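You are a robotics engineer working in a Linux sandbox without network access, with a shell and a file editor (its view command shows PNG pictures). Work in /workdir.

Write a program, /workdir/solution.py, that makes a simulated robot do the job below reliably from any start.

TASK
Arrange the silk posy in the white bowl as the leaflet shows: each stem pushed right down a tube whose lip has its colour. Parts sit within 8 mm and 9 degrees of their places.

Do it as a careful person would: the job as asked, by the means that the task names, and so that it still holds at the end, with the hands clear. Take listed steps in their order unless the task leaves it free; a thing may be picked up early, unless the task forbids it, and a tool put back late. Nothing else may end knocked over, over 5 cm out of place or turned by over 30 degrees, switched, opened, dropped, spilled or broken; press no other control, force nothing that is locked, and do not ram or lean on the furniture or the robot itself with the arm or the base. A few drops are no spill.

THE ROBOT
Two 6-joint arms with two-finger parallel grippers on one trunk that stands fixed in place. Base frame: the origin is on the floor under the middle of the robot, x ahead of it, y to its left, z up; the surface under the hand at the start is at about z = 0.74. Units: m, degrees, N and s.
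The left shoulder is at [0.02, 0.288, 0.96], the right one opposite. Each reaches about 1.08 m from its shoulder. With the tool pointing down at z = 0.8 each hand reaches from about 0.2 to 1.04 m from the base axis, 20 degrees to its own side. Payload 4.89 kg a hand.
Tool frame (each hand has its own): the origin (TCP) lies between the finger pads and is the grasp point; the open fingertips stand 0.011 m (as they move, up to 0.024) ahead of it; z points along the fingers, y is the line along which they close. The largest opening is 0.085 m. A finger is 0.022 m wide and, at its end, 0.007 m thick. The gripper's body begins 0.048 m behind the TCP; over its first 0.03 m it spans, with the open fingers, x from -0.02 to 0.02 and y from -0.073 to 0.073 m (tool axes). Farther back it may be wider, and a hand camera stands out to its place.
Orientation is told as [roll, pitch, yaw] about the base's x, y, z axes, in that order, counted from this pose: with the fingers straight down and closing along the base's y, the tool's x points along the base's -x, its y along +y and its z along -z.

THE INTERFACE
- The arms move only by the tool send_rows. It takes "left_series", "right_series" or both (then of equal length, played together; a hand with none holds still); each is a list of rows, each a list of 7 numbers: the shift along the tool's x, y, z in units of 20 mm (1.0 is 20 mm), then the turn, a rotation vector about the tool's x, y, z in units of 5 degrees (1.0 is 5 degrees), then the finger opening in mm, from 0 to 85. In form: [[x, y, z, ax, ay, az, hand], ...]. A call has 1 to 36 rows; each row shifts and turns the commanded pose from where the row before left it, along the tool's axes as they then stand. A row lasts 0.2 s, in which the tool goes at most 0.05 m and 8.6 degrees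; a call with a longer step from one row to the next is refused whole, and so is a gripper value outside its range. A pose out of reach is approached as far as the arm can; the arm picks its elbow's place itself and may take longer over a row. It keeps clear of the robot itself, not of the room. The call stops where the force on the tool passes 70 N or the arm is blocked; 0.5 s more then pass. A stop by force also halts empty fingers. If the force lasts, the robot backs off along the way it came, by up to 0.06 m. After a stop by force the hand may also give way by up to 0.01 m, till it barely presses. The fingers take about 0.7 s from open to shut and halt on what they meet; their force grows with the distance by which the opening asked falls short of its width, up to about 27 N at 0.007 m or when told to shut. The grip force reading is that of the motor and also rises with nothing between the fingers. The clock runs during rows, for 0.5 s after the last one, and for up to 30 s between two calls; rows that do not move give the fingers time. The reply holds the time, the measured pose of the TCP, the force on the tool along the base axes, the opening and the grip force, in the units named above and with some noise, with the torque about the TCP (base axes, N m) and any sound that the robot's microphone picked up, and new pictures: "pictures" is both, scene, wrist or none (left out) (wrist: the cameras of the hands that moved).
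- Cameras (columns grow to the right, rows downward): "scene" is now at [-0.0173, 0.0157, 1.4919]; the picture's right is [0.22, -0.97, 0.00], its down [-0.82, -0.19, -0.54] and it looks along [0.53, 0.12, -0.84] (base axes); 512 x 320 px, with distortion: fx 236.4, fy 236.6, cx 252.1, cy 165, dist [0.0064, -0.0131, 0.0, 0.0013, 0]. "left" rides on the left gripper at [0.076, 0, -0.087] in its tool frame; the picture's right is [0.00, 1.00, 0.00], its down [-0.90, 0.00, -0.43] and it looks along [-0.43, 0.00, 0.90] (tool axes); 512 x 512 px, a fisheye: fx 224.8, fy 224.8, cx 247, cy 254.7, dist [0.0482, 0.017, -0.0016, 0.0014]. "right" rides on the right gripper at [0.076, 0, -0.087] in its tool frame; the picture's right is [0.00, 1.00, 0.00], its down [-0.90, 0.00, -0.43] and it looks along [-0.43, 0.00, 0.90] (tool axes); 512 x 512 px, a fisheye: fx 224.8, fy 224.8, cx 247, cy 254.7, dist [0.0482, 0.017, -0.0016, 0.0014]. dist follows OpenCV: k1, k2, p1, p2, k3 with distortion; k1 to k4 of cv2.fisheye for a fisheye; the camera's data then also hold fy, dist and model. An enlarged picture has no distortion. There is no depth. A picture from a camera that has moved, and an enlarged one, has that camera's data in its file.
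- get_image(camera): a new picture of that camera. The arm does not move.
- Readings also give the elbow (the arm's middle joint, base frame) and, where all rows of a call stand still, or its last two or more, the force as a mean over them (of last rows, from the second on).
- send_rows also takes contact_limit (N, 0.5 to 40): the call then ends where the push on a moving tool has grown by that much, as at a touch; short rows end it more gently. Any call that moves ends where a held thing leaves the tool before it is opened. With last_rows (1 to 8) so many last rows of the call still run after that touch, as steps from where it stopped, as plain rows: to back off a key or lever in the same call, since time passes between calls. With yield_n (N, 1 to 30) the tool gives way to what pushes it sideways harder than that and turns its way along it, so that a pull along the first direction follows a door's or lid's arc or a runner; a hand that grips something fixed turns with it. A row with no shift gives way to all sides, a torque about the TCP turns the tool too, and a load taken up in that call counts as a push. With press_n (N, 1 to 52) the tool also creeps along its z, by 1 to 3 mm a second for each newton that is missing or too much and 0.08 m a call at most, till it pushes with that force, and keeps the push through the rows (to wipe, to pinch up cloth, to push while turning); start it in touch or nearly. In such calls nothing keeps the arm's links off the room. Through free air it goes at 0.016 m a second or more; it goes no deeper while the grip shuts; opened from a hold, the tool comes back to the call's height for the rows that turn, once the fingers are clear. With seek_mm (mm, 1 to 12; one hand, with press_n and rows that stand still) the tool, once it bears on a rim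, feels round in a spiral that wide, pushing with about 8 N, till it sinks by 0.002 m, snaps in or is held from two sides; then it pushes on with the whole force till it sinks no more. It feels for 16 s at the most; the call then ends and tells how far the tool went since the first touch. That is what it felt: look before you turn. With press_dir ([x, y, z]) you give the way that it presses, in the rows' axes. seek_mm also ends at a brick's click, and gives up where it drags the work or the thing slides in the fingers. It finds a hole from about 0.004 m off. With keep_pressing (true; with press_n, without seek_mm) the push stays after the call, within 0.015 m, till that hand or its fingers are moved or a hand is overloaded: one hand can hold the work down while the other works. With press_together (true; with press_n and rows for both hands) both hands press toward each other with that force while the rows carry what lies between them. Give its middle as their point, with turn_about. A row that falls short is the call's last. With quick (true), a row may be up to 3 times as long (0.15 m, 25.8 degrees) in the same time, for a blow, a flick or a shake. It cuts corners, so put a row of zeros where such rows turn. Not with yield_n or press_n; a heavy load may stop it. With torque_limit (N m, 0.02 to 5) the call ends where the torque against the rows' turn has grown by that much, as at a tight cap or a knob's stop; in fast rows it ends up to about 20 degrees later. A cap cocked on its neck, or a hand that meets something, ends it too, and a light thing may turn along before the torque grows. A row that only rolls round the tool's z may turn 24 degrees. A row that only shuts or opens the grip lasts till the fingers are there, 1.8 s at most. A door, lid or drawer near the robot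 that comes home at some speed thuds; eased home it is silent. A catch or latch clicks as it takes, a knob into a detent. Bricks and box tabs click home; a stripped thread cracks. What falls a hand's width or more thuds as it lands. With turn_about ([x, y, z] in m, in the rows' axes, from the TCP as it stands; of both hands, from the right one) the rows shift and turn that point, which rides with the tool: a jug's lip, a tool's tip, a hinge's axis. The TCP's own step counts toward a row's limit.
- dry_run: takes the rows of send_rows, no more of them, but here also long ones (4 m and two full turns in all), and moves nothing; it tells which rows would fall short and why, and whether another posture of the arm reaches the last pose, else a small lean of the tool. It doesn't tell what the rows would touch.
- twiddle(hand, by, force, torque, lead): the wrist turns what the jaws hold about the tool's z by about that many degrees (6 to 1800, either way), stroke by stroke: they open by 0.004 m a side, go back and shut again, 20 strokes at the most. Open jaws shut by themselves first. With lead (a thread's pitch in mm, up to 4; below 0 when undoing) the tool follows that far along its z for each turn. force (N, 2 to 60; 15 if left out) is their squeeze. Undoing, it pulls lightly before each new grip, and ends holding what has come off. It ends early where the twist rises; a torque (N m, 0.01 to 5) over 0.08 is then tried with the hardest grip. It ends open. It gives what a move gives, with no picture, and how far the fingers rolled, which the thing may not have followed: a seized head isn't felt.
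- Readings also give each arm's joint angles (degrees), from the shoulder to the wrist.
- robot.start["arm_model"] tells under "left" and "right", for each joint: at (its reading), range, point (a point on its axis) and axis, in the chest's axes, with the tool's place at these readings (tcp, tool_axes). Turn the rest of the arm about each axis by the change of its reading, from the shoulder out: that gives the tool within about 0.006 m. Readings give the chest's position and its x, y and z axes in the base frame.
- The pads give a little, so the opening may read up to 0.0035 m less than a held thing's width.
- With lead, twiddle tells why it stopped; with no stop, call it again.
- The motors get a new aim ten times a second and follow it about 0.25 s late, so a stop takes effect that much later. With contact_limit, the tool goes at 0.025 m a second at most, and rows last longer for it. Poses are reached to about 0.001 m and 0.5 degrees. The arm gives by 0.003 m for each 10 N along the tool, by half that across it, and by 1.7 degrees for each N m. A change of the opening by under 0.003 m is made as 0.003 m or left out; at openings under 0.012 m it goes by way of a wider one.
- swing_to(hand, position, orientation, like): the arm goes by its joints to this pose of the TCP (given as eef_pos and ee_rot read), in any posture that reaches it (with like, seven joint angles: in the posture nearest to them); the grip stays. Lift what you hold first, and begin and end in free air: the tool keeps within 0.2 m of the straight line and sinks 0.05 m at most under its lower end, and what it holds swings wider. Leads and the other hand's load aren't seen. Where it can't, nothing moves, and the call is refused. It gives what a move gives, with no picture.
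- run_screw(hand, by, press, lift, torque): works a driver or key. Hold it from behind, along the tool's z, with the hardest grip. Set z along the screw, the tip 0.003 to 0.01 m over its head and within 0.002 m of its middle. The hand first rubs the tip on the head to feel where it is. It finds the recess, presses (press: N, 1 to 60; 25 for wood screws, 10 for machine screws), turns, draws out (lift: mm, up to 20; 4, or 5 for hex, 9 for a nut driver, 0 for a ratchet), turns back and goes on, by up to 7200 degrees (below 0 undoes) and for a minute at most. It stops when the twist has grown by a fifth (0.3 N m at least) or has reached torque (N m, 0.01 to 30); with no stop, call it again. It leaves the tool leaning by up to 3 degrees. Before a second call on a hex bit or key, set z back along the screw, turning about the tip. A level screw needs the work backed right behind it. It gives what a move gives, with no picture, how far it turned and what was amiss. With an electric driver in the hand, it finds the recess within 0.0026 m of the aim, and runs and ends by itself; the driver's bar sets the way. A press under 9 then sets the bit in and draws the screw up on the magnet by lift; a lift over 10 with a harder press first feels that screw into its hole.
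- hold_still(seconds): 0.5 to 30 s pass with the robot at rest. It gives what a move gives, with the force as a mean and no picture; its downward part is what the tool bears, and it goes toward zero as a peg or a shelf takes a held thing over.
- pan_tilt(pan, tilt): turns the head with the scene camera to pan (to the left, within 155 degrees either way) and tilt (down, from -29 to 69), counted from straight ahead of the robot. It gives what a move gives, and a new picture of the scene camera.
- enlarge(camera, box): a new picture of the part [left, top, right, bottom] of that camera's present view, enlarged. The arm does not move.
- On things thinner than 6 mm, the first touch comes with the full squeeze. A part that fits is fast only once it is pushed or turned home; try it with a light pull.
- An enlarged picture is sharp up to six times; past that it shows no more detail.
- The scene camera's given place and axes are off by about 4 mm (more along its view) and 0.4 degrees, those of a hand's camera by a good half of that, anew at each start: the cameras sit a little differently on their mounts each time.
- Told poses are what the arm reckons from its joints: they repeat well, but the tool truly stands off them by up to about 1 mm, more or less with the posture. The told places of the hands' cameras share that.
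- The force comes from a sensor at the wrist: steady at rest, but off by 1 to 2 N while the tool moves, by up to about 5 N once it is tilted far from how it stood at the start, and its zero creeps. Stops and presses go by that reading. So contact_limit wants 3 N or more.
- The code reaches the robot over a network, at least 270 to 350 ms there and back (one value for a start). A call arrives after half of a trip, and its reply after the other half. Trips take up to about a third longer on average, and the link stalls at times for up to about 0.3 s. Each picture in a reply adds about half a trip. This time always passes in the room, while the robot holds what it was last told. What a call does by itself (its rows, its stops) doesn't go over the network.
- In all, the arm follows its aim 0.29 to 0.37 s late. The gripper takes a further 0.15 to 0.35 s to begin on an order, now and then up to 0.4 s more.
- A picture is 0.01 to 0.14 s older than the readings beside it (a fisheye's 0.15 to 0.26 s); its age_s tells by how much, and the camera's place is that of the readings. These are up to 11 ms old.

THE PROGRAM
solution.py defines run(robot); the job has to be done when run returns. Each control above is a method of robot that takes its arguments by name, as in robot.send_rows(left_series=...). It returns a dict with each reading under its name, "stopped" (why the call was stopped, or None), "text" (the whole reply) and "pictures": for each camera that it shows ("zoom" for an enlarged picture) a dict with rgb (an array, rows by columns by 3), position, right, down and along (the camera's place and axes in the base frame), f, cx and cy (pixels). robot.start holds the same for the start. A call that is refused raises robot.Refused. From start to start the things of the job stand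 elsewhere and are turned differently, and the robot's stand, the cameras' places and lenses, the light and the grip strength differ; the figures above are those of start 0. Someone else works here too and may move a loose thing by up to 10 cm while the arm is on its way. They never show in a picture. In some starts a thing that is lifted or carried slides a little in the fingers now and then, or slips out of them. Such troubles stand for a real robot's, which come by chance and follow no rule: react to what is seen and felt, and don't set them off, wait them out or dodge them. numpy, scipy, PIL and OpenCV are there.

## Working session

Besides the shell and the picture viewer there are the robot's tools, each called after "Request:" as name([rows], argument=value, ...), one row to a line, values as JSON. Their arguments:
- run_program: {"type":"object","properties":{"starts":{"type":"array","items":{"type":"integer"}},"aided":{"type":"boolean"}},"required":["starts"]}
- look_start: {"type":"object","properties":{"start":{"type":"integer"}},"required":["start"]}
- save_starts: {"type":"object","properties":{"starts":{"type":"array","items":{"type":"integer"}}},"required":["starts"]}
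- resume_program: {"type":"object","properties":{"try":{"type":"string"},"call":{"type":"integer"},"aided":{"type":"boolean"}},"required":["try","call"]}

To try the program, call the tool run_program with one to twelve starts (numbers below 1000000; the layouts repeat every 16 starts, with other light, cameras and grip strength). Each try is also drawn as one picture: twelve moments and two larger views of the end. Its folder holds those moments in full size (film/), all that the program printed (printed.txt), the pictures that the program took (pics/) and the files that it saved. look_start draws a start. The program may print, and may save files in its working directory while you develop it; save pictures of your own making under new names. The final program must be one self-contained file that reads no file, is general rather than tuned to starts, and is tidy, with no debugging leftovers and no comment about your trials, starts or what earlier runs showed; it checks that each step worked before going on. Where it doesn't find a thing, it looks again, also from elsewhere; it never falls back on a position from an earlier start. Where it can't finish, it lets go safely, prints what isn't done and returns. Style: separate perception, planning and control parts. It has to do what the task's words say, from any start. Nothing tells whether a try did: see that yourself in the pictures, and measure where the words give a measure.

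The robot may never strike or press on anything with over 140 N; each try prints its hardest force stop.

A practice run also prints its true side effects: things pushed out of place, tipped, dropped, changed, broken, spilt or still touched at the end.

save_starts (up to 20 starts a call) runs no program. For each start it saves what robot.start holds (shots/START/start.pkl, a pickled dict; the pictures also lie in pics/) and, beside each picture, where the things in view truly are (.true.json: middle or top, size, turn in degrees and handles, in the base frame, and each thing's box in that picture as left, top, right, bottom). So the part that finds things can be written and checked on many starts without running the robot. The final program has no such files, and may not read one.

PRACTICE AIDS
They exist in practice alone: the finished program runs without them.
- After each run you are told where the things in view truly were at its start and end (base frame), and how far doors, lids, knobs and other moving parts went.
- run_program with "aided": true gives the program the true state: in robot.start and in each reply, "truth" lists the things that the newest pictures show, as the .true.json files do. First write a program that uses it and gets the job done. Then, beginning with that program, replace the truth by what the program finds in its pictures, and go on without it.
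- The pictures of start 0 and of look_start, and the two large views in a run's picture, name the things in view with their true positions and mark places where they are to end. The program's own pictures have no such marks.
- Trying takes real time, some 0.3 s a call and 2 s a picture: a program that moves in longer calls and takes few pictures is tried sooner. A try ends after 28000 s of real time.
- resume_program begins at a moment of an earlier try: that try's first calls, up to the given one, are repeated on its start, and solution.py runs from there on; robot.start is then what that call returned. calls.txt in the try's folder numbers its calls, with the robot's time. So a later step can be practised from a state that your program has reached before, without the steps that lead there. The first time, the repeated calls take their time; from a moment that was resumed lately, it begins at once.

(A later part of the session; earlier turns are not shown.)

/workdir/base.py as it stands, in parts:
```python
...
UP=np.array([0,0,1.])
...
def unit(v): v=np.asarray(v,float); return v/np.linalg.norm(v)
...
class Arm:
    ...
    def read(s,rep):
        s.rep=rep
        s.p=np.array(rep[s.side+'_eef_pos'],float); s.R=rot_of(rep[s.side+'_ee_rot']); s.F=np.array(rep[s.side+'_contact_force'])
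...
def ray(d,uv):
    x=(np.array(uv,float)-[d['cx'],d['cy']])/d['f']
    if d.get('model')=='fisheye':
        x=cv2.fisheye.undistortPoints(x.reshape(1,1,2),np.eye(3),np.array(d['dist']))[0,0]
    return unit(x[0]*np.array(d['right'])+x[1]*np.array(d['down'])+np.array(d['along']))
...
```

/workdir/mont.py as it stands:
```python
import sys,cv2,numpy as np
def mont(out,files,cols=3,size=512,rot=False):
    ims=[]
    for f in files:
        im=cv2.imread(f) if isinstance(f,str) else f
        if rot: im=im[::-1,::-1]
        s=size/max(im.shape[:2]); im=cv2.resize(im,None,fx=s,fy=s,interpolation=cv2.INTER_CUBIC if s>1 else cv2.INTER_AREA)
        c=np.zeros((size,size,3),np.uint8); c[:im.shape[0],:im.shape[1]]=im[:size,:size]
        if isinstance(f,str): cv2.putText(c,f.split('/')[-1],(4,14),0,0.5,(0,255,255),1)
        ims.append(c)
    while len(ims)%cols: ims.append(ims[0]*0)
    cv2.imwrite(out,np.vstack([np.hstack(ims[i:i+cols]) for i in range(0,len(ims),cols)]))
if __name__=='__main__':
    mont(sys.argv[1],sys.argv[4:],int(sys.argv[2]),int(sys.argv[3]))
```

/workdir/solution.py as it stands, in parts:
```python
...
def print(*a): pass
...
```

View /workdir/v/a.png

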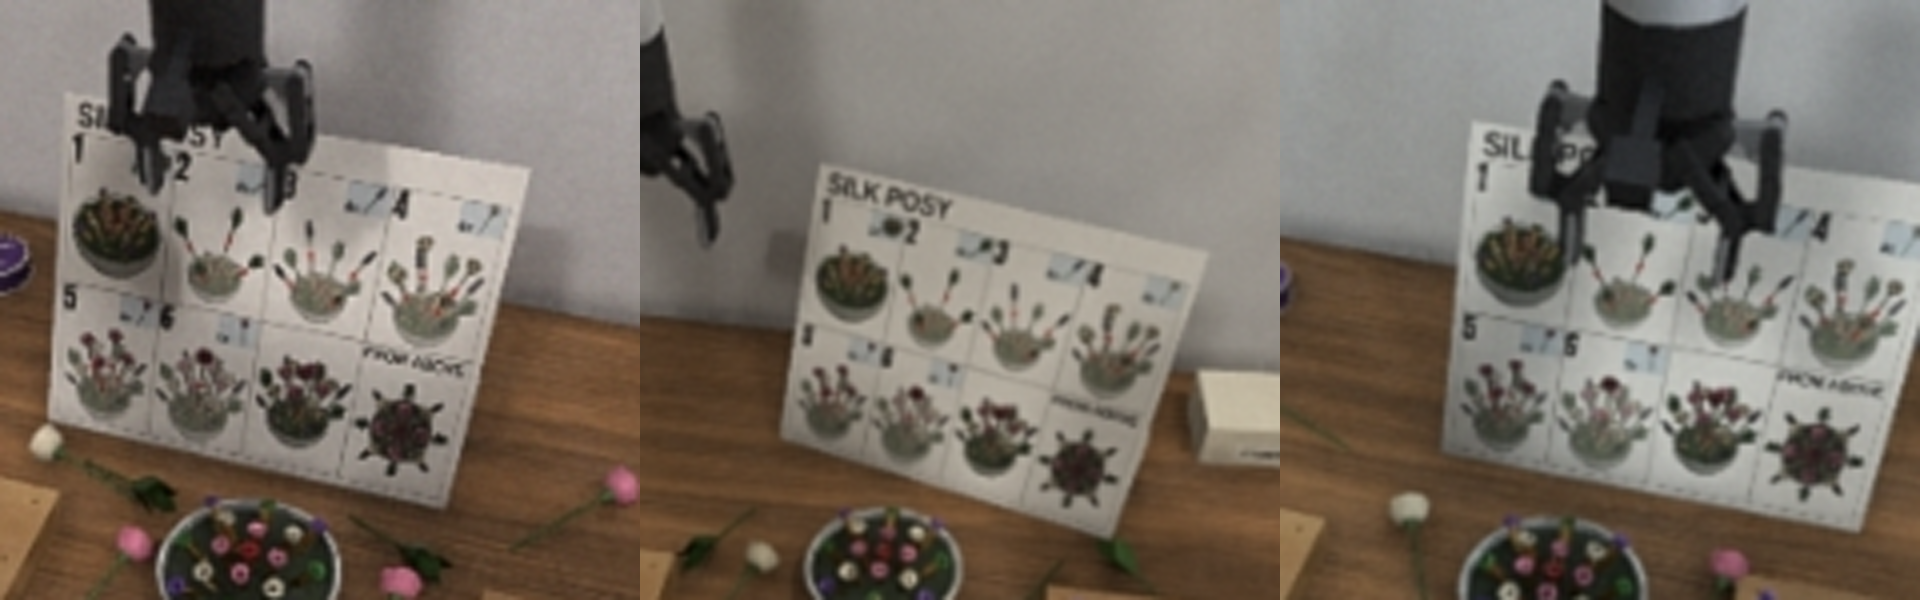

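View /workdir/v/b.png

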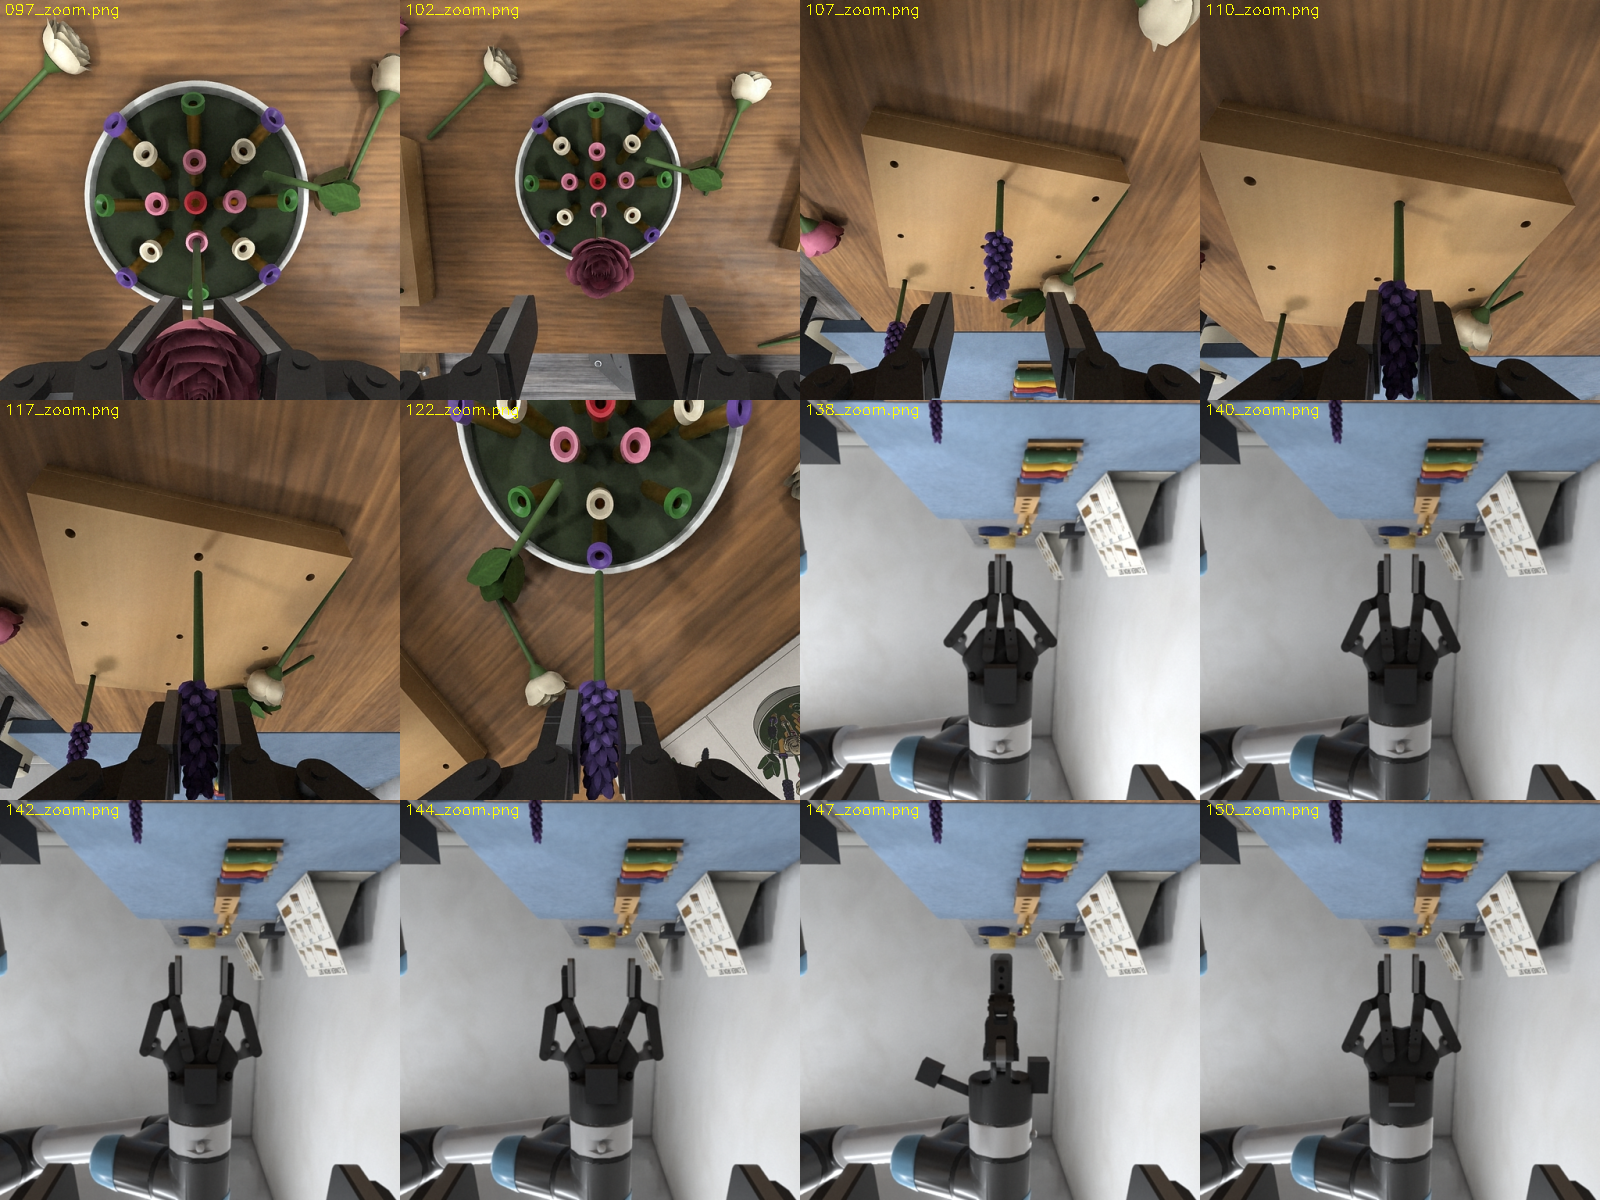

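```bash
cd /workdir && cat > t2.py <<'E'
from base import *
from scipy.optimize import least_squares
for s,off,cs in ((11,0,[(66,92),(531,168),(446,510),(48,420)]),(14,640,[(820,162),(1209,252),(1112,540),(780,438)])):
    d=pickle.load(open(f'shots/{s}/start.pkl','rb'))['pictures']['scene']
    uv=[((u-off+.5)/4-.5+190,(v+.5)/4-.5) for u,v in cs]
    rays=[ray(d,p) for p in uv]; o=np.array(d['position'])
    def res(v):
        x,y,yaw,w,l,sl=v; e=np.array([-np.sin(yaw),np.cos(yaw),0]); n=np.array([np.cos(yaw),np.sin(yaw),0]); b=np.array([x,y,.741]); t=l*(n*np.sin(sl)+UP*np.cos(sl))
        P=[b+e*w/2+t,b-e*w/2+t,b-e*w/2,b+e*w/2]
        return np.concatenate([unit(p-o)-r for p,r in zip(P,rays)])
    r=least_squares(res,[.7,.2,0,.42,.3,.3]); print(r.x,np.degrees(r.x[[2,5]]),r.cost, .74+r.x[4]*np.cos(r.x[5]))
E
python3 t2.py
```

```text
[ 0.6769801   0.23945683 -0.00396467  0.42799278  0.30736391  0.53098031] [-0.22715886 30.42293068] 7.249327068317705e-07 1.005043303200845
[ 0.7359098   0.07463796 -0.24698881  0.42738673  0.3061055   0.52978386] [-14.15141631  30.35437905] 1.3395162937464732e-06 1.0041434304459407
```

```bash
mkdir -p /workdir/src && cd /workdir
cat > t2.py <<'E'
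from base import *
from mont import mont
def proj(d,P):
    c=(P-d['position'])@np.array([d['right'],d['down'],d['along']]).T
    return np.stack([c[...,0]/c[...,2]*d['f']+d['cx'],c[...,1]/c[...,2]*d['f']+d['cy']],-1)
X,Y=np.meshgrid(np.arange(.36,.72,.004),np.arange(-.38,.68,.004)); P=np.stack([X.ravel(),Y.ravel(),X.ravel()*0+.74],-1)
def ramp(x,lo,hi): return np.clip((x-lo)/(hi-lo),0,1)
ims=[]
for s,k in ((0,4),(2,3),(9,11),(14,3),(13,17),(7,2)):
    log=pickle.load(open(f'data/survey{s}.pkl','rb')); d=log[k][1]['pictures']['zoom']
    uv=np.round(proj(d,P)).astype(int); ok=((uv>=0)&(uv<512)).all(1)
    L=np.log(cv2.GaussianBlur(d['rgb'].astype('f4'),(0,0),0.8)+4); a=L[...,0]-L[...,1]; b=L[...,2]-L[...,1]; l=L[...,1]
    m=lambda x: np.median(x[uv[ok,1],uv[ok,0]])
    a=a-m(a)+.28; b=b-m(b)-.32; l=l-m(l)
    green=ramp(-a-.35*b,.05,.3)
    purple=ramp(np.minimum(b-.2,b-.8*a),0,.15)
    pink=ramp(a,.3,.42)*ramp(b-.2*a,-.04,.03)*ramp(b-.6*a,.05,-.05)
    red=ramp(a,.6,.9)*ramp(b-.2*a,.03,-.04)*ramp(b,-.35,-.15)
    cream=ramp(a,.17,.12)*ramp(a,-.03,.01)*ramp(b,-.04,-.08)*ramp(b,-.36,-.26)
    white=ramp(np.hypot(a,b),.14,.07)*ramp(l,-.2,.2)
    block=ramp(b+1.2*a,-.04,-.14)*ramp(a,.08,.14)*ramp(l,-.2,.1)
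    o=sum(x[...,None]*np.array(c) for x,c in ((green,(0,200,0)),(purple,(255,0,120)),(pink,(200,150,255)),(red,(0,0,255)),(cream,(0,255,255)),(white,(255,255,255)),(block,(0,60,100))))
    ims+= [d['rgb'][...,::-1],np.clip(o,0,255).astype('u1')]
mont('v/a.png',ims,4,512)
E
python3 t2.py
```

```text
(no output)
```

View /workdir/v/a.png

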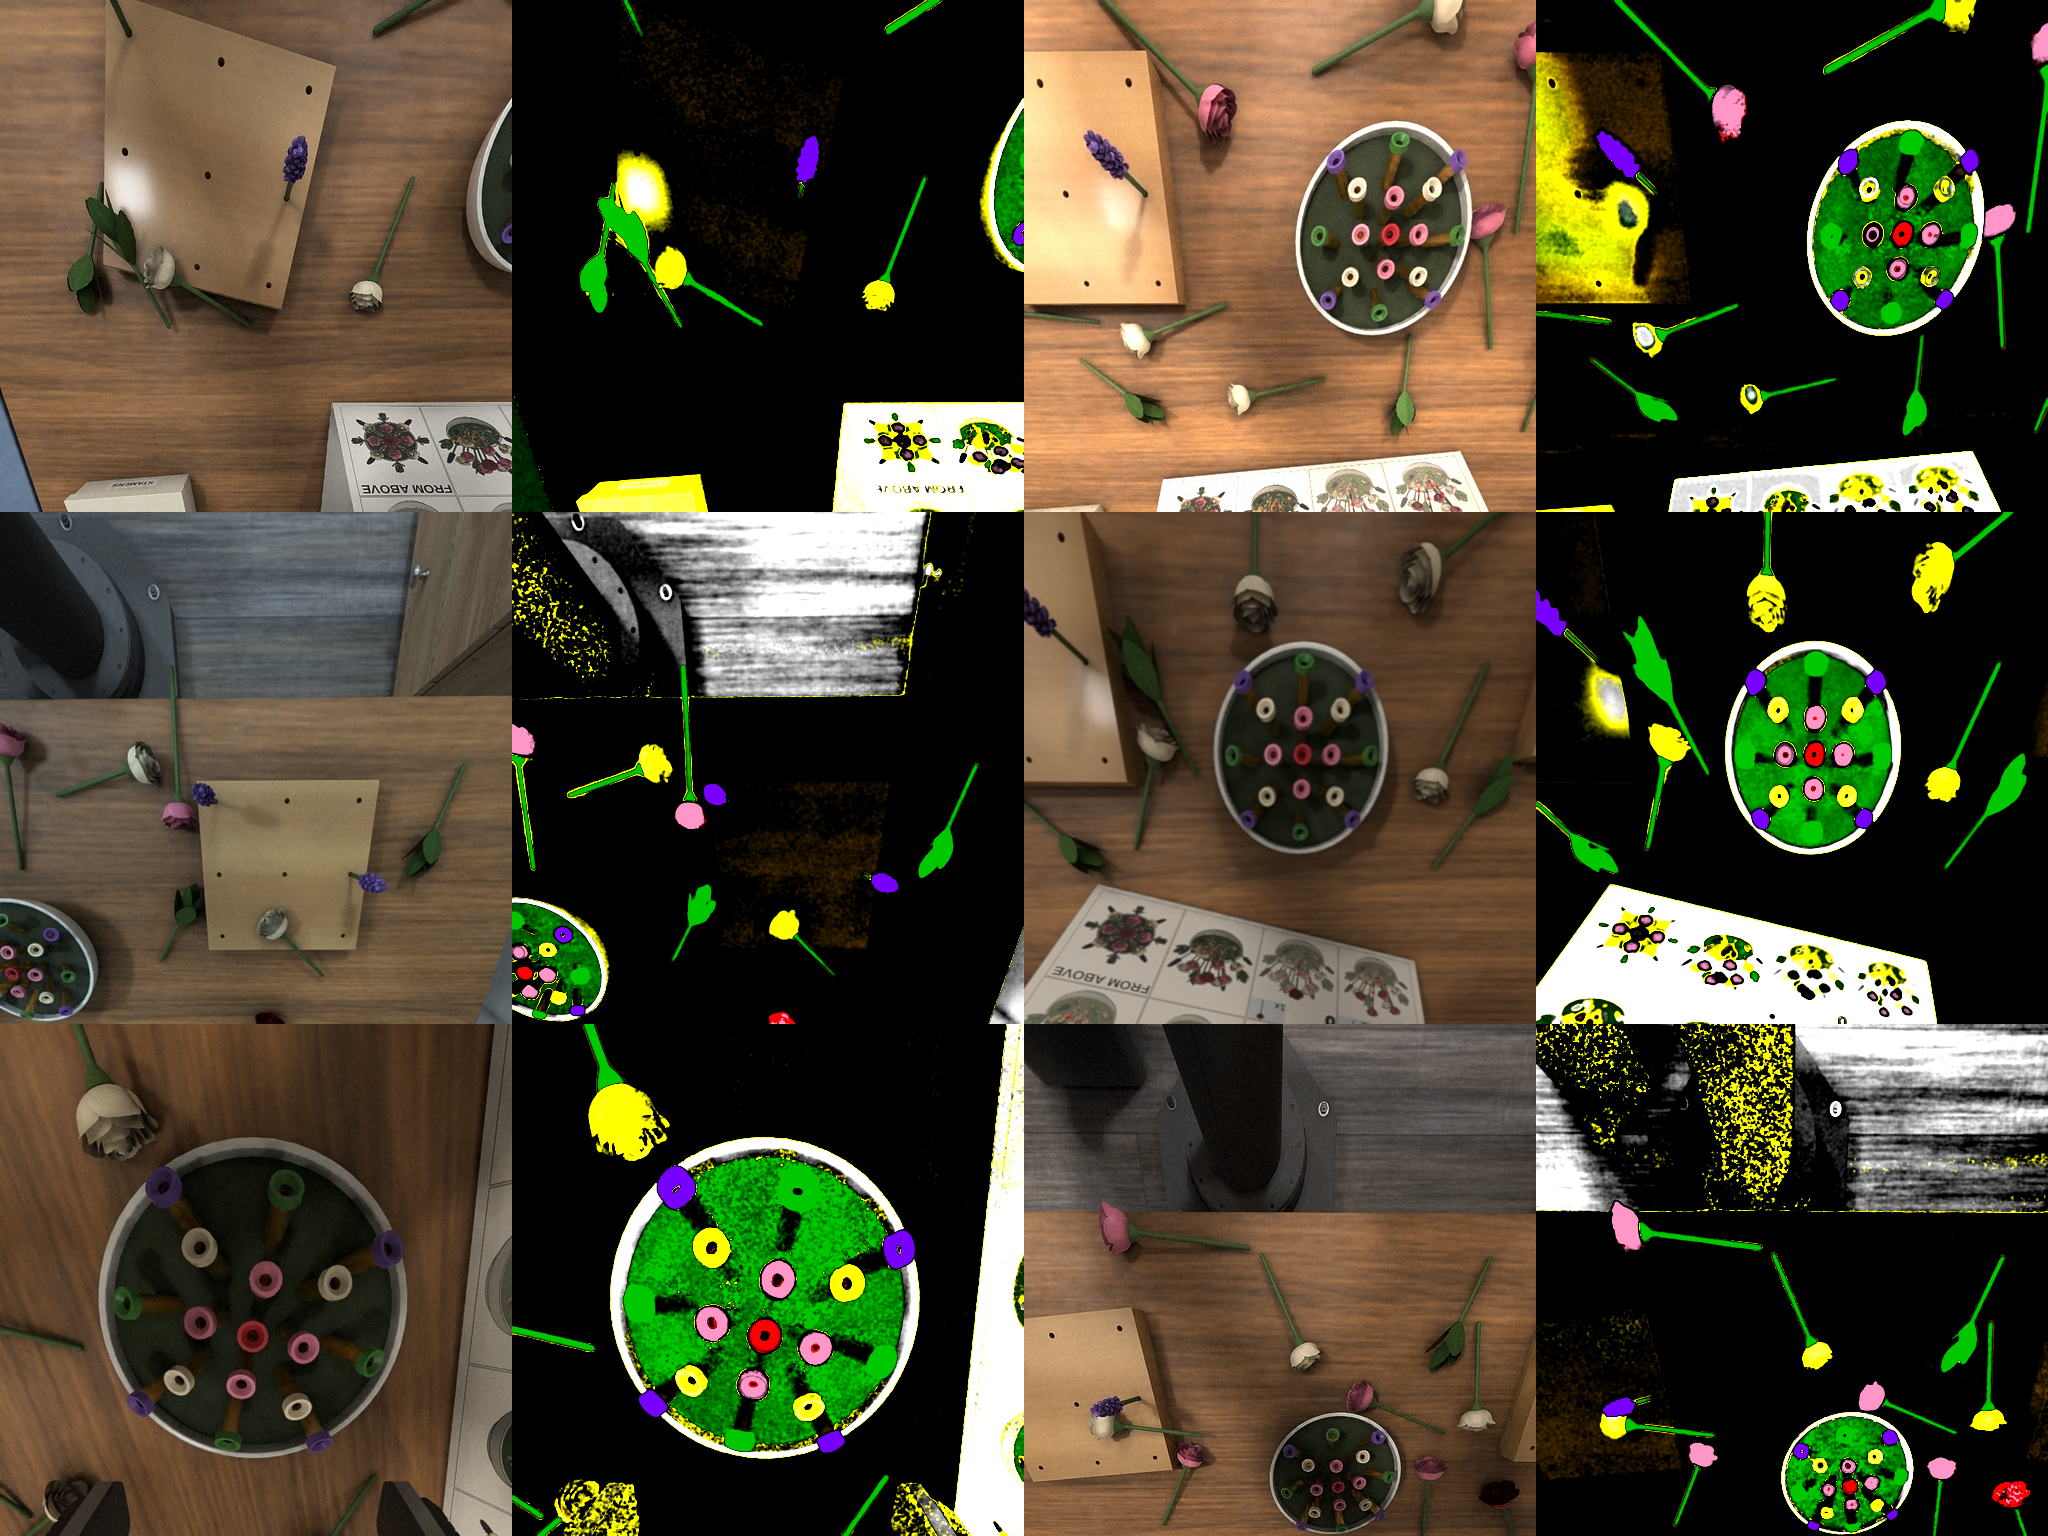

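```bash
cd /workdir && cat > src/a_common.py <<'E'
"""Arranges the silk posy in the white bowl, in the order of the leaflet.

Perception finds the bowl, the blocks, the leaflet and the stems in pictures of
the two hand cameras. Planning chooses grips, a hand-over and paths that keep
clear of all these. Control moves the arms and checks every step.

Lengths are in metres and angles in degrees, in the robot's base frame.
"""
from dataclasses import dataclass, field, replace
from itertools import product

import cv2
import numpy as np
from scipy import ndimage
from scipy.optimize import least_squares
from scipy.spatial.transform import Rotation

# =============================================================================
# Geometry, and the shapes of the things
# =============================================================================

X, Y, UP = np.eye(3)
TABLE = 0.74
RANDOM = np.random.default_rng(0)


def length(v):
    return np.linalg.norm(v, axis=-1)


def dot(a, b):
    return np.sum(a * b, axis=-1)


def unit(v):
    v = np.asarray(v, float)
    return v / np.maximum(length(v), 1e-9)[..., None]


def heading(degrees):
    """The level unit vector at that bearing."""
    a = np.radians(degrees)
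    return np.stack([np.cos(a), np.sin(a), np.zeros_like(a)], -1)


def turn(axis, degrees):
    return Rotation.from_rotvec(unit(axis) * np.radians(degrees)).as_matrix()


def frame(z, x):
    """The rotation with the given z axis whose x axis is nearest to x."""
    z = unit(z)
    y = unit(np.cross(z, x))
    return np.stack([np.cross(y, z), y, z], -1)


def angle_between(a, b):
    return np.degrees(np.arccos(np.clip(dot(unit(a), unit(b)), -1, 1)))


def grid(*ranges):
    """All combinations of the given values, along the last axis."""
    return np.stack(np.meshgrid(*ranges, indexing="ij"), -1)


@dataclass(frozen=True)
class Kind:
    """A kind of stem. Places along it count from the tip of its stick."""
    name: str
    count: int
    length: float
    bare: float      # length of the bare stick
    head: float      # place of the middle of the head
    width: float     # of the head
    colour: str      # of the head
    lip: str         # colour of the lips of its tubes
    ring: tuple      # those lips in the bowl: radius, height, outward lean, bearing


LEAF = Kind("leaf sprig", 4, 0.122, 0.063, 0.095, 0.036, "green", "lime", (0.0617, 0.809, 35, 0))
LAVENDER = Kind("lavender stem", 4, 0.119, 0.076, 0.099, 0.015, "purple", "purple", (0.0714, 0.808, 37, 45))
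CREAM = Kind("cream rose", 4, 0.125, 0.083, 0.111, 0.040, "cream", "cream", (0.0447, 0.8115, 24, 45))
PINK = Kind("pink rose", 4, 0.145, 0.103, 0.131, 0.040, "pink", "pink", (0.026, 0.813, 15, 0))
RED = Kind("red rose", 1, 0.162, 0.118, 0.147, 0.044, "red", "red", (0.0, 0.814, 0, 0))
KINDS = (LEAF, LAVENDER, CREAM, PINK, RED)  # in the order of the leaflet
TUBES = [(kind, 90 * i) for kind in KINDS for i in range(kind.count)]

STICK_RADIUS = 0.0023
TUBE_DEPTH = 0.027
LIP_RADIUS, LIP_HEIGHT = 0.0076, 0.0045
BOWL_RADIUS, BOWL_RIM = 0.081, 0.786
BLOCK_HALF, BLOCK_TOP = np.array([0.09, 0.09]), 0.775
LEAFLET_WIDTH, LEAFLET_TOP, LEAFLET_LEAN = 0.427, 1.005, 30


@dataclass(eq=False)
class Stem:
    kind: Kind
    tip: np.ndarray
    axis: np.ndarray  # from the tip to the head
    score: float = 1.0

    def at(self, place):
        return self.tip + np.multiply.outer(place, self.axis)

    @property
    def head(self):
        return self.at(self.kind.head)


@dataclass
class Placed:
    """Where a thing stands on the table, and how it is turned."""
    x: float
    y: float
    yaw: float

    @property
    def centre(self):
        return np.array([self.x, self.y, TABLE])

    def local(self, points):
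        return (points - self.centre) @ turn(UP, self.yaw)


class Bowl(Placed):
    def tube(self, index):
        """The middle of the top of a tube's lip, and the tube's upward axis."""
        kind, step = TUBES[index]
        radius, height, lean, bearing = kind.ring
        out, lean = heading(self.yaw + bearing + step), np.radians(lean)
        return self.centre + out * radius + UP * (height - TABLE), out * np.sin(lean) + UP * np.cos(lean)

    def seated(self, index):
        """The stem as it stands when it is right down that tube."""
        lip, axis = self.tube(index)
        return Stem(TUBES[index][0], lip - axis * TUBE_DEPTH, axis)
E
cat > src/b_vision.py <<'E'


# =============================================================================
# Perception
# =============================================================================

WOOD = np.array([0.28, -0.32])  # log red/green and log blue/green of the table in white light


def ramp(x, zero, one):
    return np.clip((x - zero) / (one - zero), 0, 1)


@dataclass
class Camera:
    """What has been learnt about one hand camera: its colour cast and its mounting error."""
    cast: np.ndarray = None
    shift: np.ndarray = field(default_factory=lambda: np.zeros(3))
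    twist: np.ndarray = field(default_factory=lambda: np.zeros(3))


class View:
    """An enlarged picture, as maps that tell how well each pixel fits each colour."""

    def __init__(self, picture, camera):
        self.camera = camera
        self.told_place = np.array(picture["position"], float)
        self.told_axes = np.array([picture[k] for k in ("right", "down", "along")], float).T
        self.focal, self.middle = picture["f"], np.array([picture["cx"], picture["cy"]])
        self.remount()
        smooth = cv2.GaussianBlur(picture["rgb"].astype(np.float32), (0, 0), 0.8)
        red, light, blue = cv2.split(np.log(smooth + 4))
        self.maps = {"light": light, "warm": red - light, "cold": blue - light}
        if camera.cast is None:
            table = grid(np.arange(0.36, 0.72, 0.005), np.arange(-0.38, 0.68, 0.005), [TABLE])
            camera.cast = np.array([np.nanmedian(self.sample(m, table)) for m in ("warm", "cold")]) - WOOD
        a, b = self.maps.pop("warm") - float(camera.cast[0]), self.maps.pop("cold") - float(camera.cast[1])
        unclipped = ramp(smooth.max(-1), 245, 225)
        self.maps.update(
            green=ramp(-a - 0.35 * b, 0.04, 0.4) * unclipped,
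            lime=ramp(-a, 0.2, 0.38),
            purple=ramp(np.minimum(b - 0.2, b - 0.8 * a), 0, 0.2),
            pink=ramp(a, 0.3, 0.42) * ramp(b - 0.2 * a, -0.04, 0.03) * ramp(b - 0.6 * a, 0.05, -0.05),
            red=ramp(a, 0.6, 0.9) * ramp(b - 0.2 * a, 0.04, -0.02) * ramp(b, -0.35, -0.15),
            cream=ramp(a, 0.17, 0.12) * np.maximum(
                ramp(a, -0.03, 0.01) * ramp(b, -0.04, -0.08) * ramp(b, -0.36, -0.26), 1 - unclipped),
            white=ramp(np.hypot(a, b), 0.18, 0.09) * ramp(light - float(np.median(light)), -0.3, 0.1),
            wood=ramp(a, 0.12, 0.18) * ramp(a, 0.55, 0.45) * ramp(b, -0.08, -0.16))

    def remount(self):
        self.place = self.told_place + self.told_axes @ self.camera.shift
        self.axes = self.told_axes @ Rotation.from_rotvec(self.camera.twist).as_matrix()

    def project(self, points):
        local = (points - self.place) @ self.axes
        return local[..., :2] * (self.focal / np.maximum(local[..., 2:], 1e-3)) + self.middle

    def shows(self, points, border=0):
        return np.all(np.abs(self.project(points) - 255.5) < 255.5 - border, -1)

    def sample(self, colour, points):
        """The map's value where the points appear; NaN outside the picture."""
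        pixels = self.project(points).astype(np.float32).reshape(-1, 2)
        count = len(pixels)
        pixels = np.resize(pixels, (-(-count // 512), 512, 2))
        values = cv2.remap(self.maps[colour], pixels, None, cv2.INTER_LINEAR, borderValue=np.nan)
        return values.ravel()[:count].reshape(points.shape[:-1])

    def level_with(self, points, height):
        """Where the lines of sight to the points cross that height."""
        rays = points - self.place
        return self.place + rays * ((height - self.place[2]) / np.minimum(rays[..., 2:], -1e-6))


def pooled(values, default=0.0):
    """The mean over the views that have a value."""
    values = np.asarray(values)
    seen = np.isfinite(values).sum(0)
    return np.where(seen > 0, np.nansum(values, 0) / np.maximum(seen, 1), default)


def evidence(views, colour, points, default=0.0):
    return pooled([view.sample(colour, points) for view in views], default)


def maximise(score, start, spread, rounds=10, samples=150):
    """Cross-entropy search: the best parameters near the start, and their score."""
    mean, cover = np.array(start, float), np.diag(np.square(spread))
    for _ in range(rounds):
        trials = RANDOM.multivariate_normal(mean, cover, samples, method="cholesky")
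        best = trials[np.argsort(-score(trials))[:samples // 8]]
        cover = 0.25 * cover + 0.75 * (best - mean).T @ (best - mean) / len(best)
        mean = best.mean(0)
    return mean, float(score(mean[None])[0])


def placed_points(poses, points):
    """The points (in a thing's own axes) for each row x, y, yaw of the poses."""
    along, across = heading(poses[:, 2])[:, None], heading(poses[:, 2] + 90)[:, None]
    origin = np.column_stack([poses[:, :2], np.zeros(len(poses))])[:, None]
    return origin + points[:, :1] * along + points[:, 1:2] * across + points[:, 2:] * UP


# ----- the bowl --------------------------------------------------------------

def search_bowl(views):
    """The bowl's rough place, from its white rim round green foam and then from its lips."""
    step = 0.003
    cells = grid(np.arange(0.25, 0.9, step), np.arange(-0.45, 0.75, step), [BOWL_RIM])[:, :, 0]
    radius = length(grid(np.arange(-30, 31), np.arange(-30, 31))) * step
    rim, foam = np.abs(radius - 0.078) < 0.003, radius < 0.07
    fit = (cv2.filter2D(evidence(views, "white", cells), -1, rim / rim.sum())
           * cv2.filter2D(evidence(views, "green", cells), -1, foam / foam.sum()))
    x, y, _ = cells.reshape(-1, 3)[fit.argmax()]
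    upright = Bowl(0, 0, 0)
    rings = {kind.lip: np.vstack([upright.tube(i)[0] + 0.005 * heading(np.arange(0, 360, 60))
                                  for i, (k, _) in enumerate(TUBES) if k is kind]) for kind in KINDS}

    def score(poses):
        return sum(evidence(views, lip, placed_points(poses, ring)).mean(1) for lip, ring in rings.items())

    near = np.arange(-0.009, 0.01, 0.003)
    poses = grid(x + near, y + near, np.arange(-45, 45, 3)).reshape(-1, 3)
    return Bowl(*maximise(score, poses[score(poses).argmax()], [0.002, 0.002, 2], 5, 80)[0])


def sight_lips(view, bowl):
    """For each lip that shows clearly: its tube, and the ray to its middle in the camera's axes."""
    shifts = grid(*[np.arange(-0.005, 0.0051, 0.0005)] * 2).reshape(-1, 2)
    around = heading(np.arange(0, 360, 22.5))[:, :2]
    sightings = []
    for index, (kind, _) in enumerate(TUBES):
        top, axis = bowl.tube(index)
        middle = top - axis * LIP_HEIGHT / 2
        if not view.shows(middle, 15):
            continue
        plane = frame(middle - view.place, view.axes[:, 0])[:, :2].T
        outward = around @ plane
        rise = (outward @ axis)[:, None]
        outline = middle + LIP_RADIUS * unit(outward - rise * axis) + np.sign(rise) * axis * LIP_HEIGHT / 2
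        outline = outline + (shifts @ plane)[:, None]
        fit = np.nan_to_num(view.sample(kind.lip, outline - 0.001 * outward)
                            - view.sample(kind.lip, outline + 0.001 * outward)).mean(1)
        if fit.max() > 0.4:
            weight = np.maximum(fit - 0.75 * fit.max(), 0)
            seen = middle + weight @ shifts @ plane / weight.sum()
            sightings.append((view, index, unit((seen - view.place) @ view.axes)))
    return sightings


def lip_misses(sightings, bowl):
    """By how many millimetres each ray misses its lip."""
    middles = [top - axis * LIP_HEIGHT / 2 for top, axis in map(bowl.tube, range(len(TUBES)))]
    local = np.array([(middles[index] - view.place) @ view.axes for view, index, _ in sightings])
    return 1000 * np.cross(local, np.array([ray for _, _, ray in sightings]))


def refine_bowl(views, bowl):
    """The bowl fitted to the lips near where they are expected, or None if they are not there."""
    for _ in range(2):
        sightings = [s for view in views for s in sight_lips(view, bowl)]
        if len({index for _, index, _ in sightings}) < 4:
            return None
        bowl = Bowl(*least_squares(lambda v: lip_misses(sightings, Bowl(*v)).ravel(), [bowl.x, bowl.y, bowl.yaw],
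                                   x_scale=[0.001, 0.001, 1], loss="cauchy", f_scale=0.5).x)
    return bowl if np.sum(length(lip_misses(sightings, bowl)) < 1.2) >= 4 else None


def calibrate(views, cameras, bowl):
    """Finds the mounting errors of the cameras together with the bowl's place, which it returns."""
    likely = np.repeat([0.003, np.radians(0.3)], 3)

    def misses(values):
        for camera, error in zip(cameras, values[3:].reshape(-1, 6) * likely):
            camera.shift, camera.twist = error[:3], error[3:]
        for view in views:
            view.remount()
        return np.concatenate([lip_misses(sightings, Bowl(*values[:3])).ravel(), 0.5 * values[3:]])

    values = np.concatenate([[bowl.x, bowl.y, bowl.yaw], np.zeros(6 * len(cameras))])
    for _ in range(3):
        sightings = [s for view in views for s in sight_lips(view, Bowl(*values[:3]))]
        if len(sightings) < len(TUBES):
            return None
        values = least_squares(misses, values, x_scale="jac", loss="soft_l1", f_scale=0.7).x
        misses(values)
    return Bowl(*values[:3])
E
cat > dev.py <<'E'
import glob,pickle,time,sys
for f in sorted(glob.glob('/workdir/src/[a-d]_*.py')): exec(compile(open(f).read(),f,'exec'))
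def load(s):
    log=pickle.load(open(f'/workdir/data/survey{s}.pkl','rb')); cams={k:Camera() for k in ('left','right')}
    for n,r in log:
        if n=='calib' and cams[r['side']].cast is None: View(r['pictures']['zoom'],cams[r['side']])
    V={'survey':[],'calib':[]}
    for n,r in log:
        v=View(r['pictures']['zoom'],cams[r['side']]); v.rgb=r['pictures']['zoom']['rgb']; v.side=r['side']; V[n].append(v)
    truth={}
    for n,r in log:
        for t in r['truth']: truth[(t['name'],tuple(t['centre']))]=t
    return V['survey'],V['calib'],cams,list(truth.values())
E
cat > t2.py <<'E'
from dev import *
out={}
for s in range(16):
    S,C,cams,T=load(s); t0=time.time(); b=search_bowl(S); t1=time.time(); b2=calibrate(C,list(cams.values()),b); t2=time.time()
    tb=[t for t in T if t['name']=='posy bowl'][0]
    sg=[x for v in C for x in sight_lips(v,b2)]; m=length(lip_misses(sg,b2))
    print(s,np.round((np.array([b.x,b.y])-tb['centre'][:2])*1000,1),np.round((np.array([b2.x,b2.y])-tb['centre'][:2])*1000,1),round((b2.yaw-tb['yaw']+45)%90-45,1),len(sg),m.mean().round(2),m.max().round(2),*[np.r_[c.shift*1000,np.degrees(c.twist)].round(1) for c in cams.values()],round(t1-t0,1),round(t2-t1,1))
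    out[s]=(vars(b2),{k:(c.shift,c.twist) for k,c in cams.items()},[(v.side,v.told_place,v.told_axes,i,r) for v,i,r in sg])
pickle.dump(out,open('data/calib.pkl','wb'))
E
python3 t2.py
```

```text
0 [-2.2  1.6] [ 0.6 -0. ] -0.0 135 0.61 1.36 [-0.8 -1.7  0.3 -0.7 -0.  -0.1] [ 0.5 -1.4  4.4 -0.5 -0.2  0.1] 0.1 0.4
1 [-0.8  2.7] [0.2 0.9] 0.0 135 0.48 1.36 [-1.5 -2.6  5.2 -0.3 -0.1 -0. ] [-1.6 -1.8 -1.2 -0.2 -0.2  0.1] 0.1 0.4
2 [-0.3 -1.4] [-0.4 -0.3] -0.1 135 0.45 1.32 [ 1.5  0.1 -0.8 -0.1  0.2 -0. ] [ 0.1 -2.8  0.9 -0.3 -0.   0.2] 0.1 0.4
3 [1.1 0.6] [ 0.1 -0.1] -0.0 133 0.43 1.41 [-1.2 -4.6 -2.5 -0.3  0.  -0.1] [ 1.  -1.8  3.9 -0.1 -0.2  0.1] 0.1 0.4
4 [0.1 0.3] [ 0.4 -0.4] -0.1 133 0.54 1.44 [ 0.1 -3.   0.5 -0.2 -0.2 -0. ] [-0.  -2.6  4.9 -0.5  0.   0.1] 0.1 0.4
5 [-0.5  0.9] [-0.3 -0.6] 0.0 136 0.54 1.37 [-1.5 -2.1  0.6 -0.3 -0.2 -0.1] [-0.7 -3.   2.7 -0.3  0.2  0.1] 0.1 0.4
6 [ 0.5 -2.1] [ 0.6 -1. ] -0.3 136 0.65 1.58 [ 0.9 -4.3  2.5 -0.7 -0.1 -0.1] [-3.  -3.9 -2.3 -0.7  0.7  0.1] 0.1 0.4
7 [ 1.6 -2.3] [-0.  -0.9] -0.7 135 0.6 1.53 [ 1.4 -6.1  2.2 -0.4 -0.1  0.1] [-1.5 -0.9 -0.2 -0.2  0.3  0.1] 0.1 0.4
8 [-1.6 -1.1] [-0.3 -0.2] 0.1 134 0.64 1.53 [ 1.1 -1.6  4.3 -0.1 -0.1  0.2] [ 0.4 -2.4  4.1 -0.6  0.  -0. ] 0.1 0.4
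9 [-0.6  1.5] [-0.4 -0.2] -0.1 135 0.69 1.6 [-2.  -2.8  2.2 -0.3 -0.  -0. ] [-0.2 -3.7  4.  -0.6  0.   0.2] 0.1 0.4
10 [-1.4  0.9] [-0.  -0.4] -0.6 135 0.64 1.43 [-1.7 -0.5  0.1 -0.4  0.   0. ] [-1.2 -2.4 -4.8 -0.7 -0.2  0.2] 0.1 0.4
11 [ 1.9 -1.2] [ 0.3 -0.4] -0.2 135 0.62 1.43 [ 1.1 -3.3  3.1  0.2 -0.   0.1] [-0.5 -1.9 -0.6 -0.6 -0.   0. ] 0.1 0.4
12 [-1.4  2.8] [0.4 0.4] -0.1 135 0.64 1.56 [-2.5 -0.   0.9 -0.8  0.1 -0. ] [ 0.2 -4.9  5.7 -0.6 -0.3  0. ] 0.1 0.4
13 [ 2.3 -2. ] [ 1.  -0.4] 0.3 134 0.7 1.87 [ 1.4 -2.8  1.9 -0.7 -0.2  0.1] [-0.  -2.2 -1.   0.1  0.2  0.1] 0.1 0.4
14 [ 0.8 -1.7] [-0.  -1.4] -0.3 136 0.52 1.47 [ 1.9 -4.4  0.7 -0.3 -0.3 -0.2] [-0.2 -4.3  3.9 -0.6  0.1  0.3] 0.1 0.4
15 [0.5 0.6] [0.2 0.9] 0.4 136 0.63 1.44 [-0.1 -1.   2.9 -0.1  0.2  0.2] [ 1.4 -4.1  2.7 -0.5 -0.3 -0.1] 0.1 0.4
```

```bash
cd /workdir && cat > t3.py <<'E'
from dev import *
import scipy.sparse as sp
D=pickle.load(open('data/calib.pkl','rb'))
rows=[]
for s,(b,c,sg) in D.items():
    for side,p,A,i,r in sg: rows.append((s,int(side=='right'),p,A,i,r))
S=np.array([r[0] for r in rows]); C=np.array([r[1] for r in rows]); P=np.array([r[2] for r in rows]); A=np.array([r[3] for r in rows]); I=np.array([r[4] for r in rows]); R=np.array([r[5] for r in rows])
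K=np.array([KINDS.index(TUBES[i][0]) for i in I]); AZ=np.array([TUBES[i][0].ring[3]+TUBES[i][1] for i in I]); LE=np.radians([TUBES[i][0].ring[2] for i in I])
lk=np.repeat([0.003,np.radians(0.3)],3)
def res(v):
    ring=v[:10].reshape(5,2); w=v[10:].reshape(16,15)
    e=w[:,3:].reshape(16,2,6)[S,C]*lk
    out=heading(w[S,2]+AZ); ax=out*np.sin(LE)[:,None]+UP*np.cos(LE)[:,None]
    m=np.column_stack([w[S,:2],ring[K,1]])+out*ring[K,:1]-ax*LIP_HEIGHT/2
    loc=np.einsum('ni,nij->nj',m-P,A)-e[:,:3]
    loc=Rotation.from_rotvec(e[:,3:]).inv().apply(loc)
    return np.concatenate([1000*np.cross(loc,R).ravel(),0.3*w[:,3:].ravel()])
v0=np.concatenate([[x for k in KINDS for x in k.ring[:2]]]+[np.r_[D[s][0]['x'],D[s][0]['y'],D[s][0]['yaw'],np.zeros(12)] for s in range(16)])
r=least_squares(res,v0,x_scale='jac',loss='soft_l1',f_scale=.5)
print(r.x[:10].reshape(5,2).round(4)); m=length(res(r.x)[:3*len(S)].reshape(-1,3)); print(m.mean(),[m[K==k].mean().round(2) for k in range(5)])
w=r.x[10:].reshape(16,15); e=w[:,3:].reshape(32,6)*np.repeat([3,.3],3); print(e.mean(0).round(2),e.std(0).round(2))
E
python3 t3.py
```

```text
[[6.200e-02 8.113e-01]
 [7.140e-02 8.112e-01]
 [4.470e-02 8.149e-01]
 [2.590e-02 8.164e-01]
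 [2.000e-04 8.174e-01]]
0.48361028476446466 [np.float64(0.56), np.float64(0.44), np.float64(0.46), np.float64(0.48), np.float64(0.47)]
[-0.22 -0.17 -1.   -0.1  -0.03  0.11] [1.33 1.44 2.49 0.23 0.22 0.13]
```

```bash
cd /workdir && sed -i 's/(0.0617, 0.809, 35, 0)/(0.062, 0.8118, 35, 0)/; s/(0.0714, 0.808, 37, 45)/(0.0714, 0.8117, 37, 45)/; s/(0.0447, 0.8115, 24, 45)/(0.0447, 0.8154, 24, 45)/; s/(0.026, 0.813, 15, 0)/(0.026, 0.8169, 15, 0)/; s/(0.0, 0.814, 0, 0)/(0.0, 0.8179, 0, 0)/' src/a_common.py && python3 t2.py | cut -c1-60 && cat >> dev.py <<'E'
def loadc(s):
    S,C,cams,T=load(s); b,c,_=pickle.load(open('/workdir/data/calib.pkl','rb'))[s]
    for k in cams: cams[k].shift,cams[k].twist=c[k]
    for v in S+C: v.remount()
    return S,C,Bowl(**b),T
E
cat > t3.py <<'E'
from dev import *
leans=np.arange(-8,46,1.); acc={k:[] for k in KINDS}; rim=[]
RR=np.arange(.070,.088,.0005); ZZ=np.arange(.775,.80,.001)
for s in range(16):
    S,C,b,T=loadc(s)
    for v in C:
        L=np.log(cv2.GaussianBlur(v.rgb.astype('f4'),(0,0),.8)+4); a=L[...,0]-L[...,1]-v.camera.cast[0]; bb=L[...,2]-L[...,1]-v.camera.cast[1]
        v.maps['brass']=(ramp(a,-.05,.15)*ramp(bb,-.3,-.6)).astype('f4')
        for i,(k,st) in enumerate(TUBES):
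            top,ax=b.tube(i); mid=top-ax*LIP_HEIGHT/2; out=heading(b.yaw+k.ring[3]+st)
            A=out*np.sin(np.radians(leans))[:,None]+UP*np.cos(np.radians(leans))[:,None]
            P=mid-A[:,None]*np.arange(.012,.030,.002)[:,None]; n=unit(np.cross(A,mid-v.place))[:,None]
            acc[k].append((sum(np.nan_to_num(v.sample('brass',P+n*o*.0035)-v.sample('brass',P+n*o*.0055)) for o in (1,-1))).mean(1))
        P=b.centre*[1,1,0]+heading(np.arange(0,360,5))[None,None]*RR[:,None,None,None]+UP*ZZ[None,:,None,None]
        rim.append(np.nanmean(v.sample('white',P)*np.exp(v.sample('light',P)-5),-1))
for k in KINDS:
    m=np.mean(acc[k],0); j=m.argmax(); print(k.name,leans[j],m[max(0,j-3):j+4].round(2))
m=np.mean(rim,0); i,j=np.unravel_index(m.argmax(),m.shape); print(RR[i],ZZ[j],m[:,j].round(2),m[i].round(2))
E
python3 t3.py; grep -h -i "lavender\|pink" runs/005_start0/printed.txt | tail -5; ls runs/005_start0
```

```text
0 [-2.4  1.1] [ 0.4 -0. ] -0.0 135 0.55 1.28 [-0.8  1.5 -2.7
1 [-0.4  2.4] [-0.   0.9] 0.0 135 0.36 1.0 [-1.5  0.2  2.1 -
2 [-0.8 -1.3] [-0.6 -0.3] -0.1 135 0.32 1.1 [ 1.5  2.9 -3.9 
3 [0.4 0.8] [-0.1 -0. ] -0.0 134 0.34 1.0 [-1.3 -1.7 -5.5  0
4 [-0.4  0.4] [ 0.1 -0.5] -0.1 132 0.42 1.45 [ 0.1 -0.1 -2.6
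5 [-0.5  0.8] [-0.5 -0.6] -0.0 136 0.48 1.44 [-1.5  0.8 -2.5
6 [ 0.6 -2. ] [ 0.4 -0.9] -0.3 136 0.56 1.21 [ 1.  -1.1 -0.5
7 [ 1.7 -2. ] [-0.2 -0.9] -0.7 135 0.49 1.16 [ 1.5 -3.2 -0.8
8 [-1.8 -0.8] [-0.6 -0.2] 0.2 134 0.57 1.64 [ 1.1  1.1  1.1 
9 [-1.   1.2] [-0.7 -0.2] -0.1 135 0.63 1.24 [-2.1 -0.2 -1. 
10 [-2.  1.] [-0.3 -0.4] -0.6 135 0.56 1.11 [-1.9  2.3 -3.  
11 [ 2.1 -0.7] [ 0.  -0.4] -0.2 135 0.54 1.38 [ 1.2 -0.7 -0.
12 [-1.8  2.7] [0.2 0.4] -0.1 135 0.58 1.28 [-2.5  3.4 -2.1 
13 [ 2.3 -2.7] [ 0.7 -0.4] 0.3 135 0.64 1.54 [ 1.3  0.2 -1.3
14 [ 0.5 -1.3] [-0.2 -1.4] -0.4 136 0.3 0.99 [ 2.  -1.8 -2.5
15 [0.3 0.9] [-0.   0.8] 0.4 136 0.52 1.16 [-0.   1.8 -0.2  
leaf sprig 37.0 [1.45 1.49 1.51 1.51 1.5  1.48 1.44]
lavender stem 35.0 [1.14 1.17 1.19 1.19 1.18 1.15 1.11]
cream rose 24.0 [1.07 1.14 1.18 1.2  1.19 1.17 1.13]
pink rose 17.0 [0.58 0.64 0.68 0.69 0.67 0.64 0.61]
red rose 2.0 [0.29 0.31 0.32 0.32 0.32 0.3  0.29]
0.07950000000000002 0.791 [0.01 0.01 0.01 0.02 0.03 0.04 0.06 0.09 0.12 0.16 0.19 0.22 0.27 0.38
 0.55 0.72 0.87 0.97 1.02 1.05 1.03 0.91 0.61 0.27 0.08 0.02 0.   0.
 0.   0.   0.   0.   0.   0.   0.   0.  ] [0.26 0.29 0.32 0.36 0.4  0.43 0.47 0.52 0.56 0.62 0.68 0.75 0.83 0.91
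 0.98 1.03 1.05 1.04 0.96 0.8  0.62 0.46 0.34 0.27 0.21 0.18]
    lavender stem [0.519, -0.071, 0.808] 167.0 0
    lavender stem [0.519, -0.071, 0.847] 167.0 0
    lavender stem [0.587, 0.098, 0.865] -143.0 37
    lavender stem [0.57, 0.115, 0.834] -144.0 38
    lavender stem [0.57, 0.114, 0.834] -140.0 39
calls.txt
film
film.png
log.pkl
pics
printed.txt
solution.py
```

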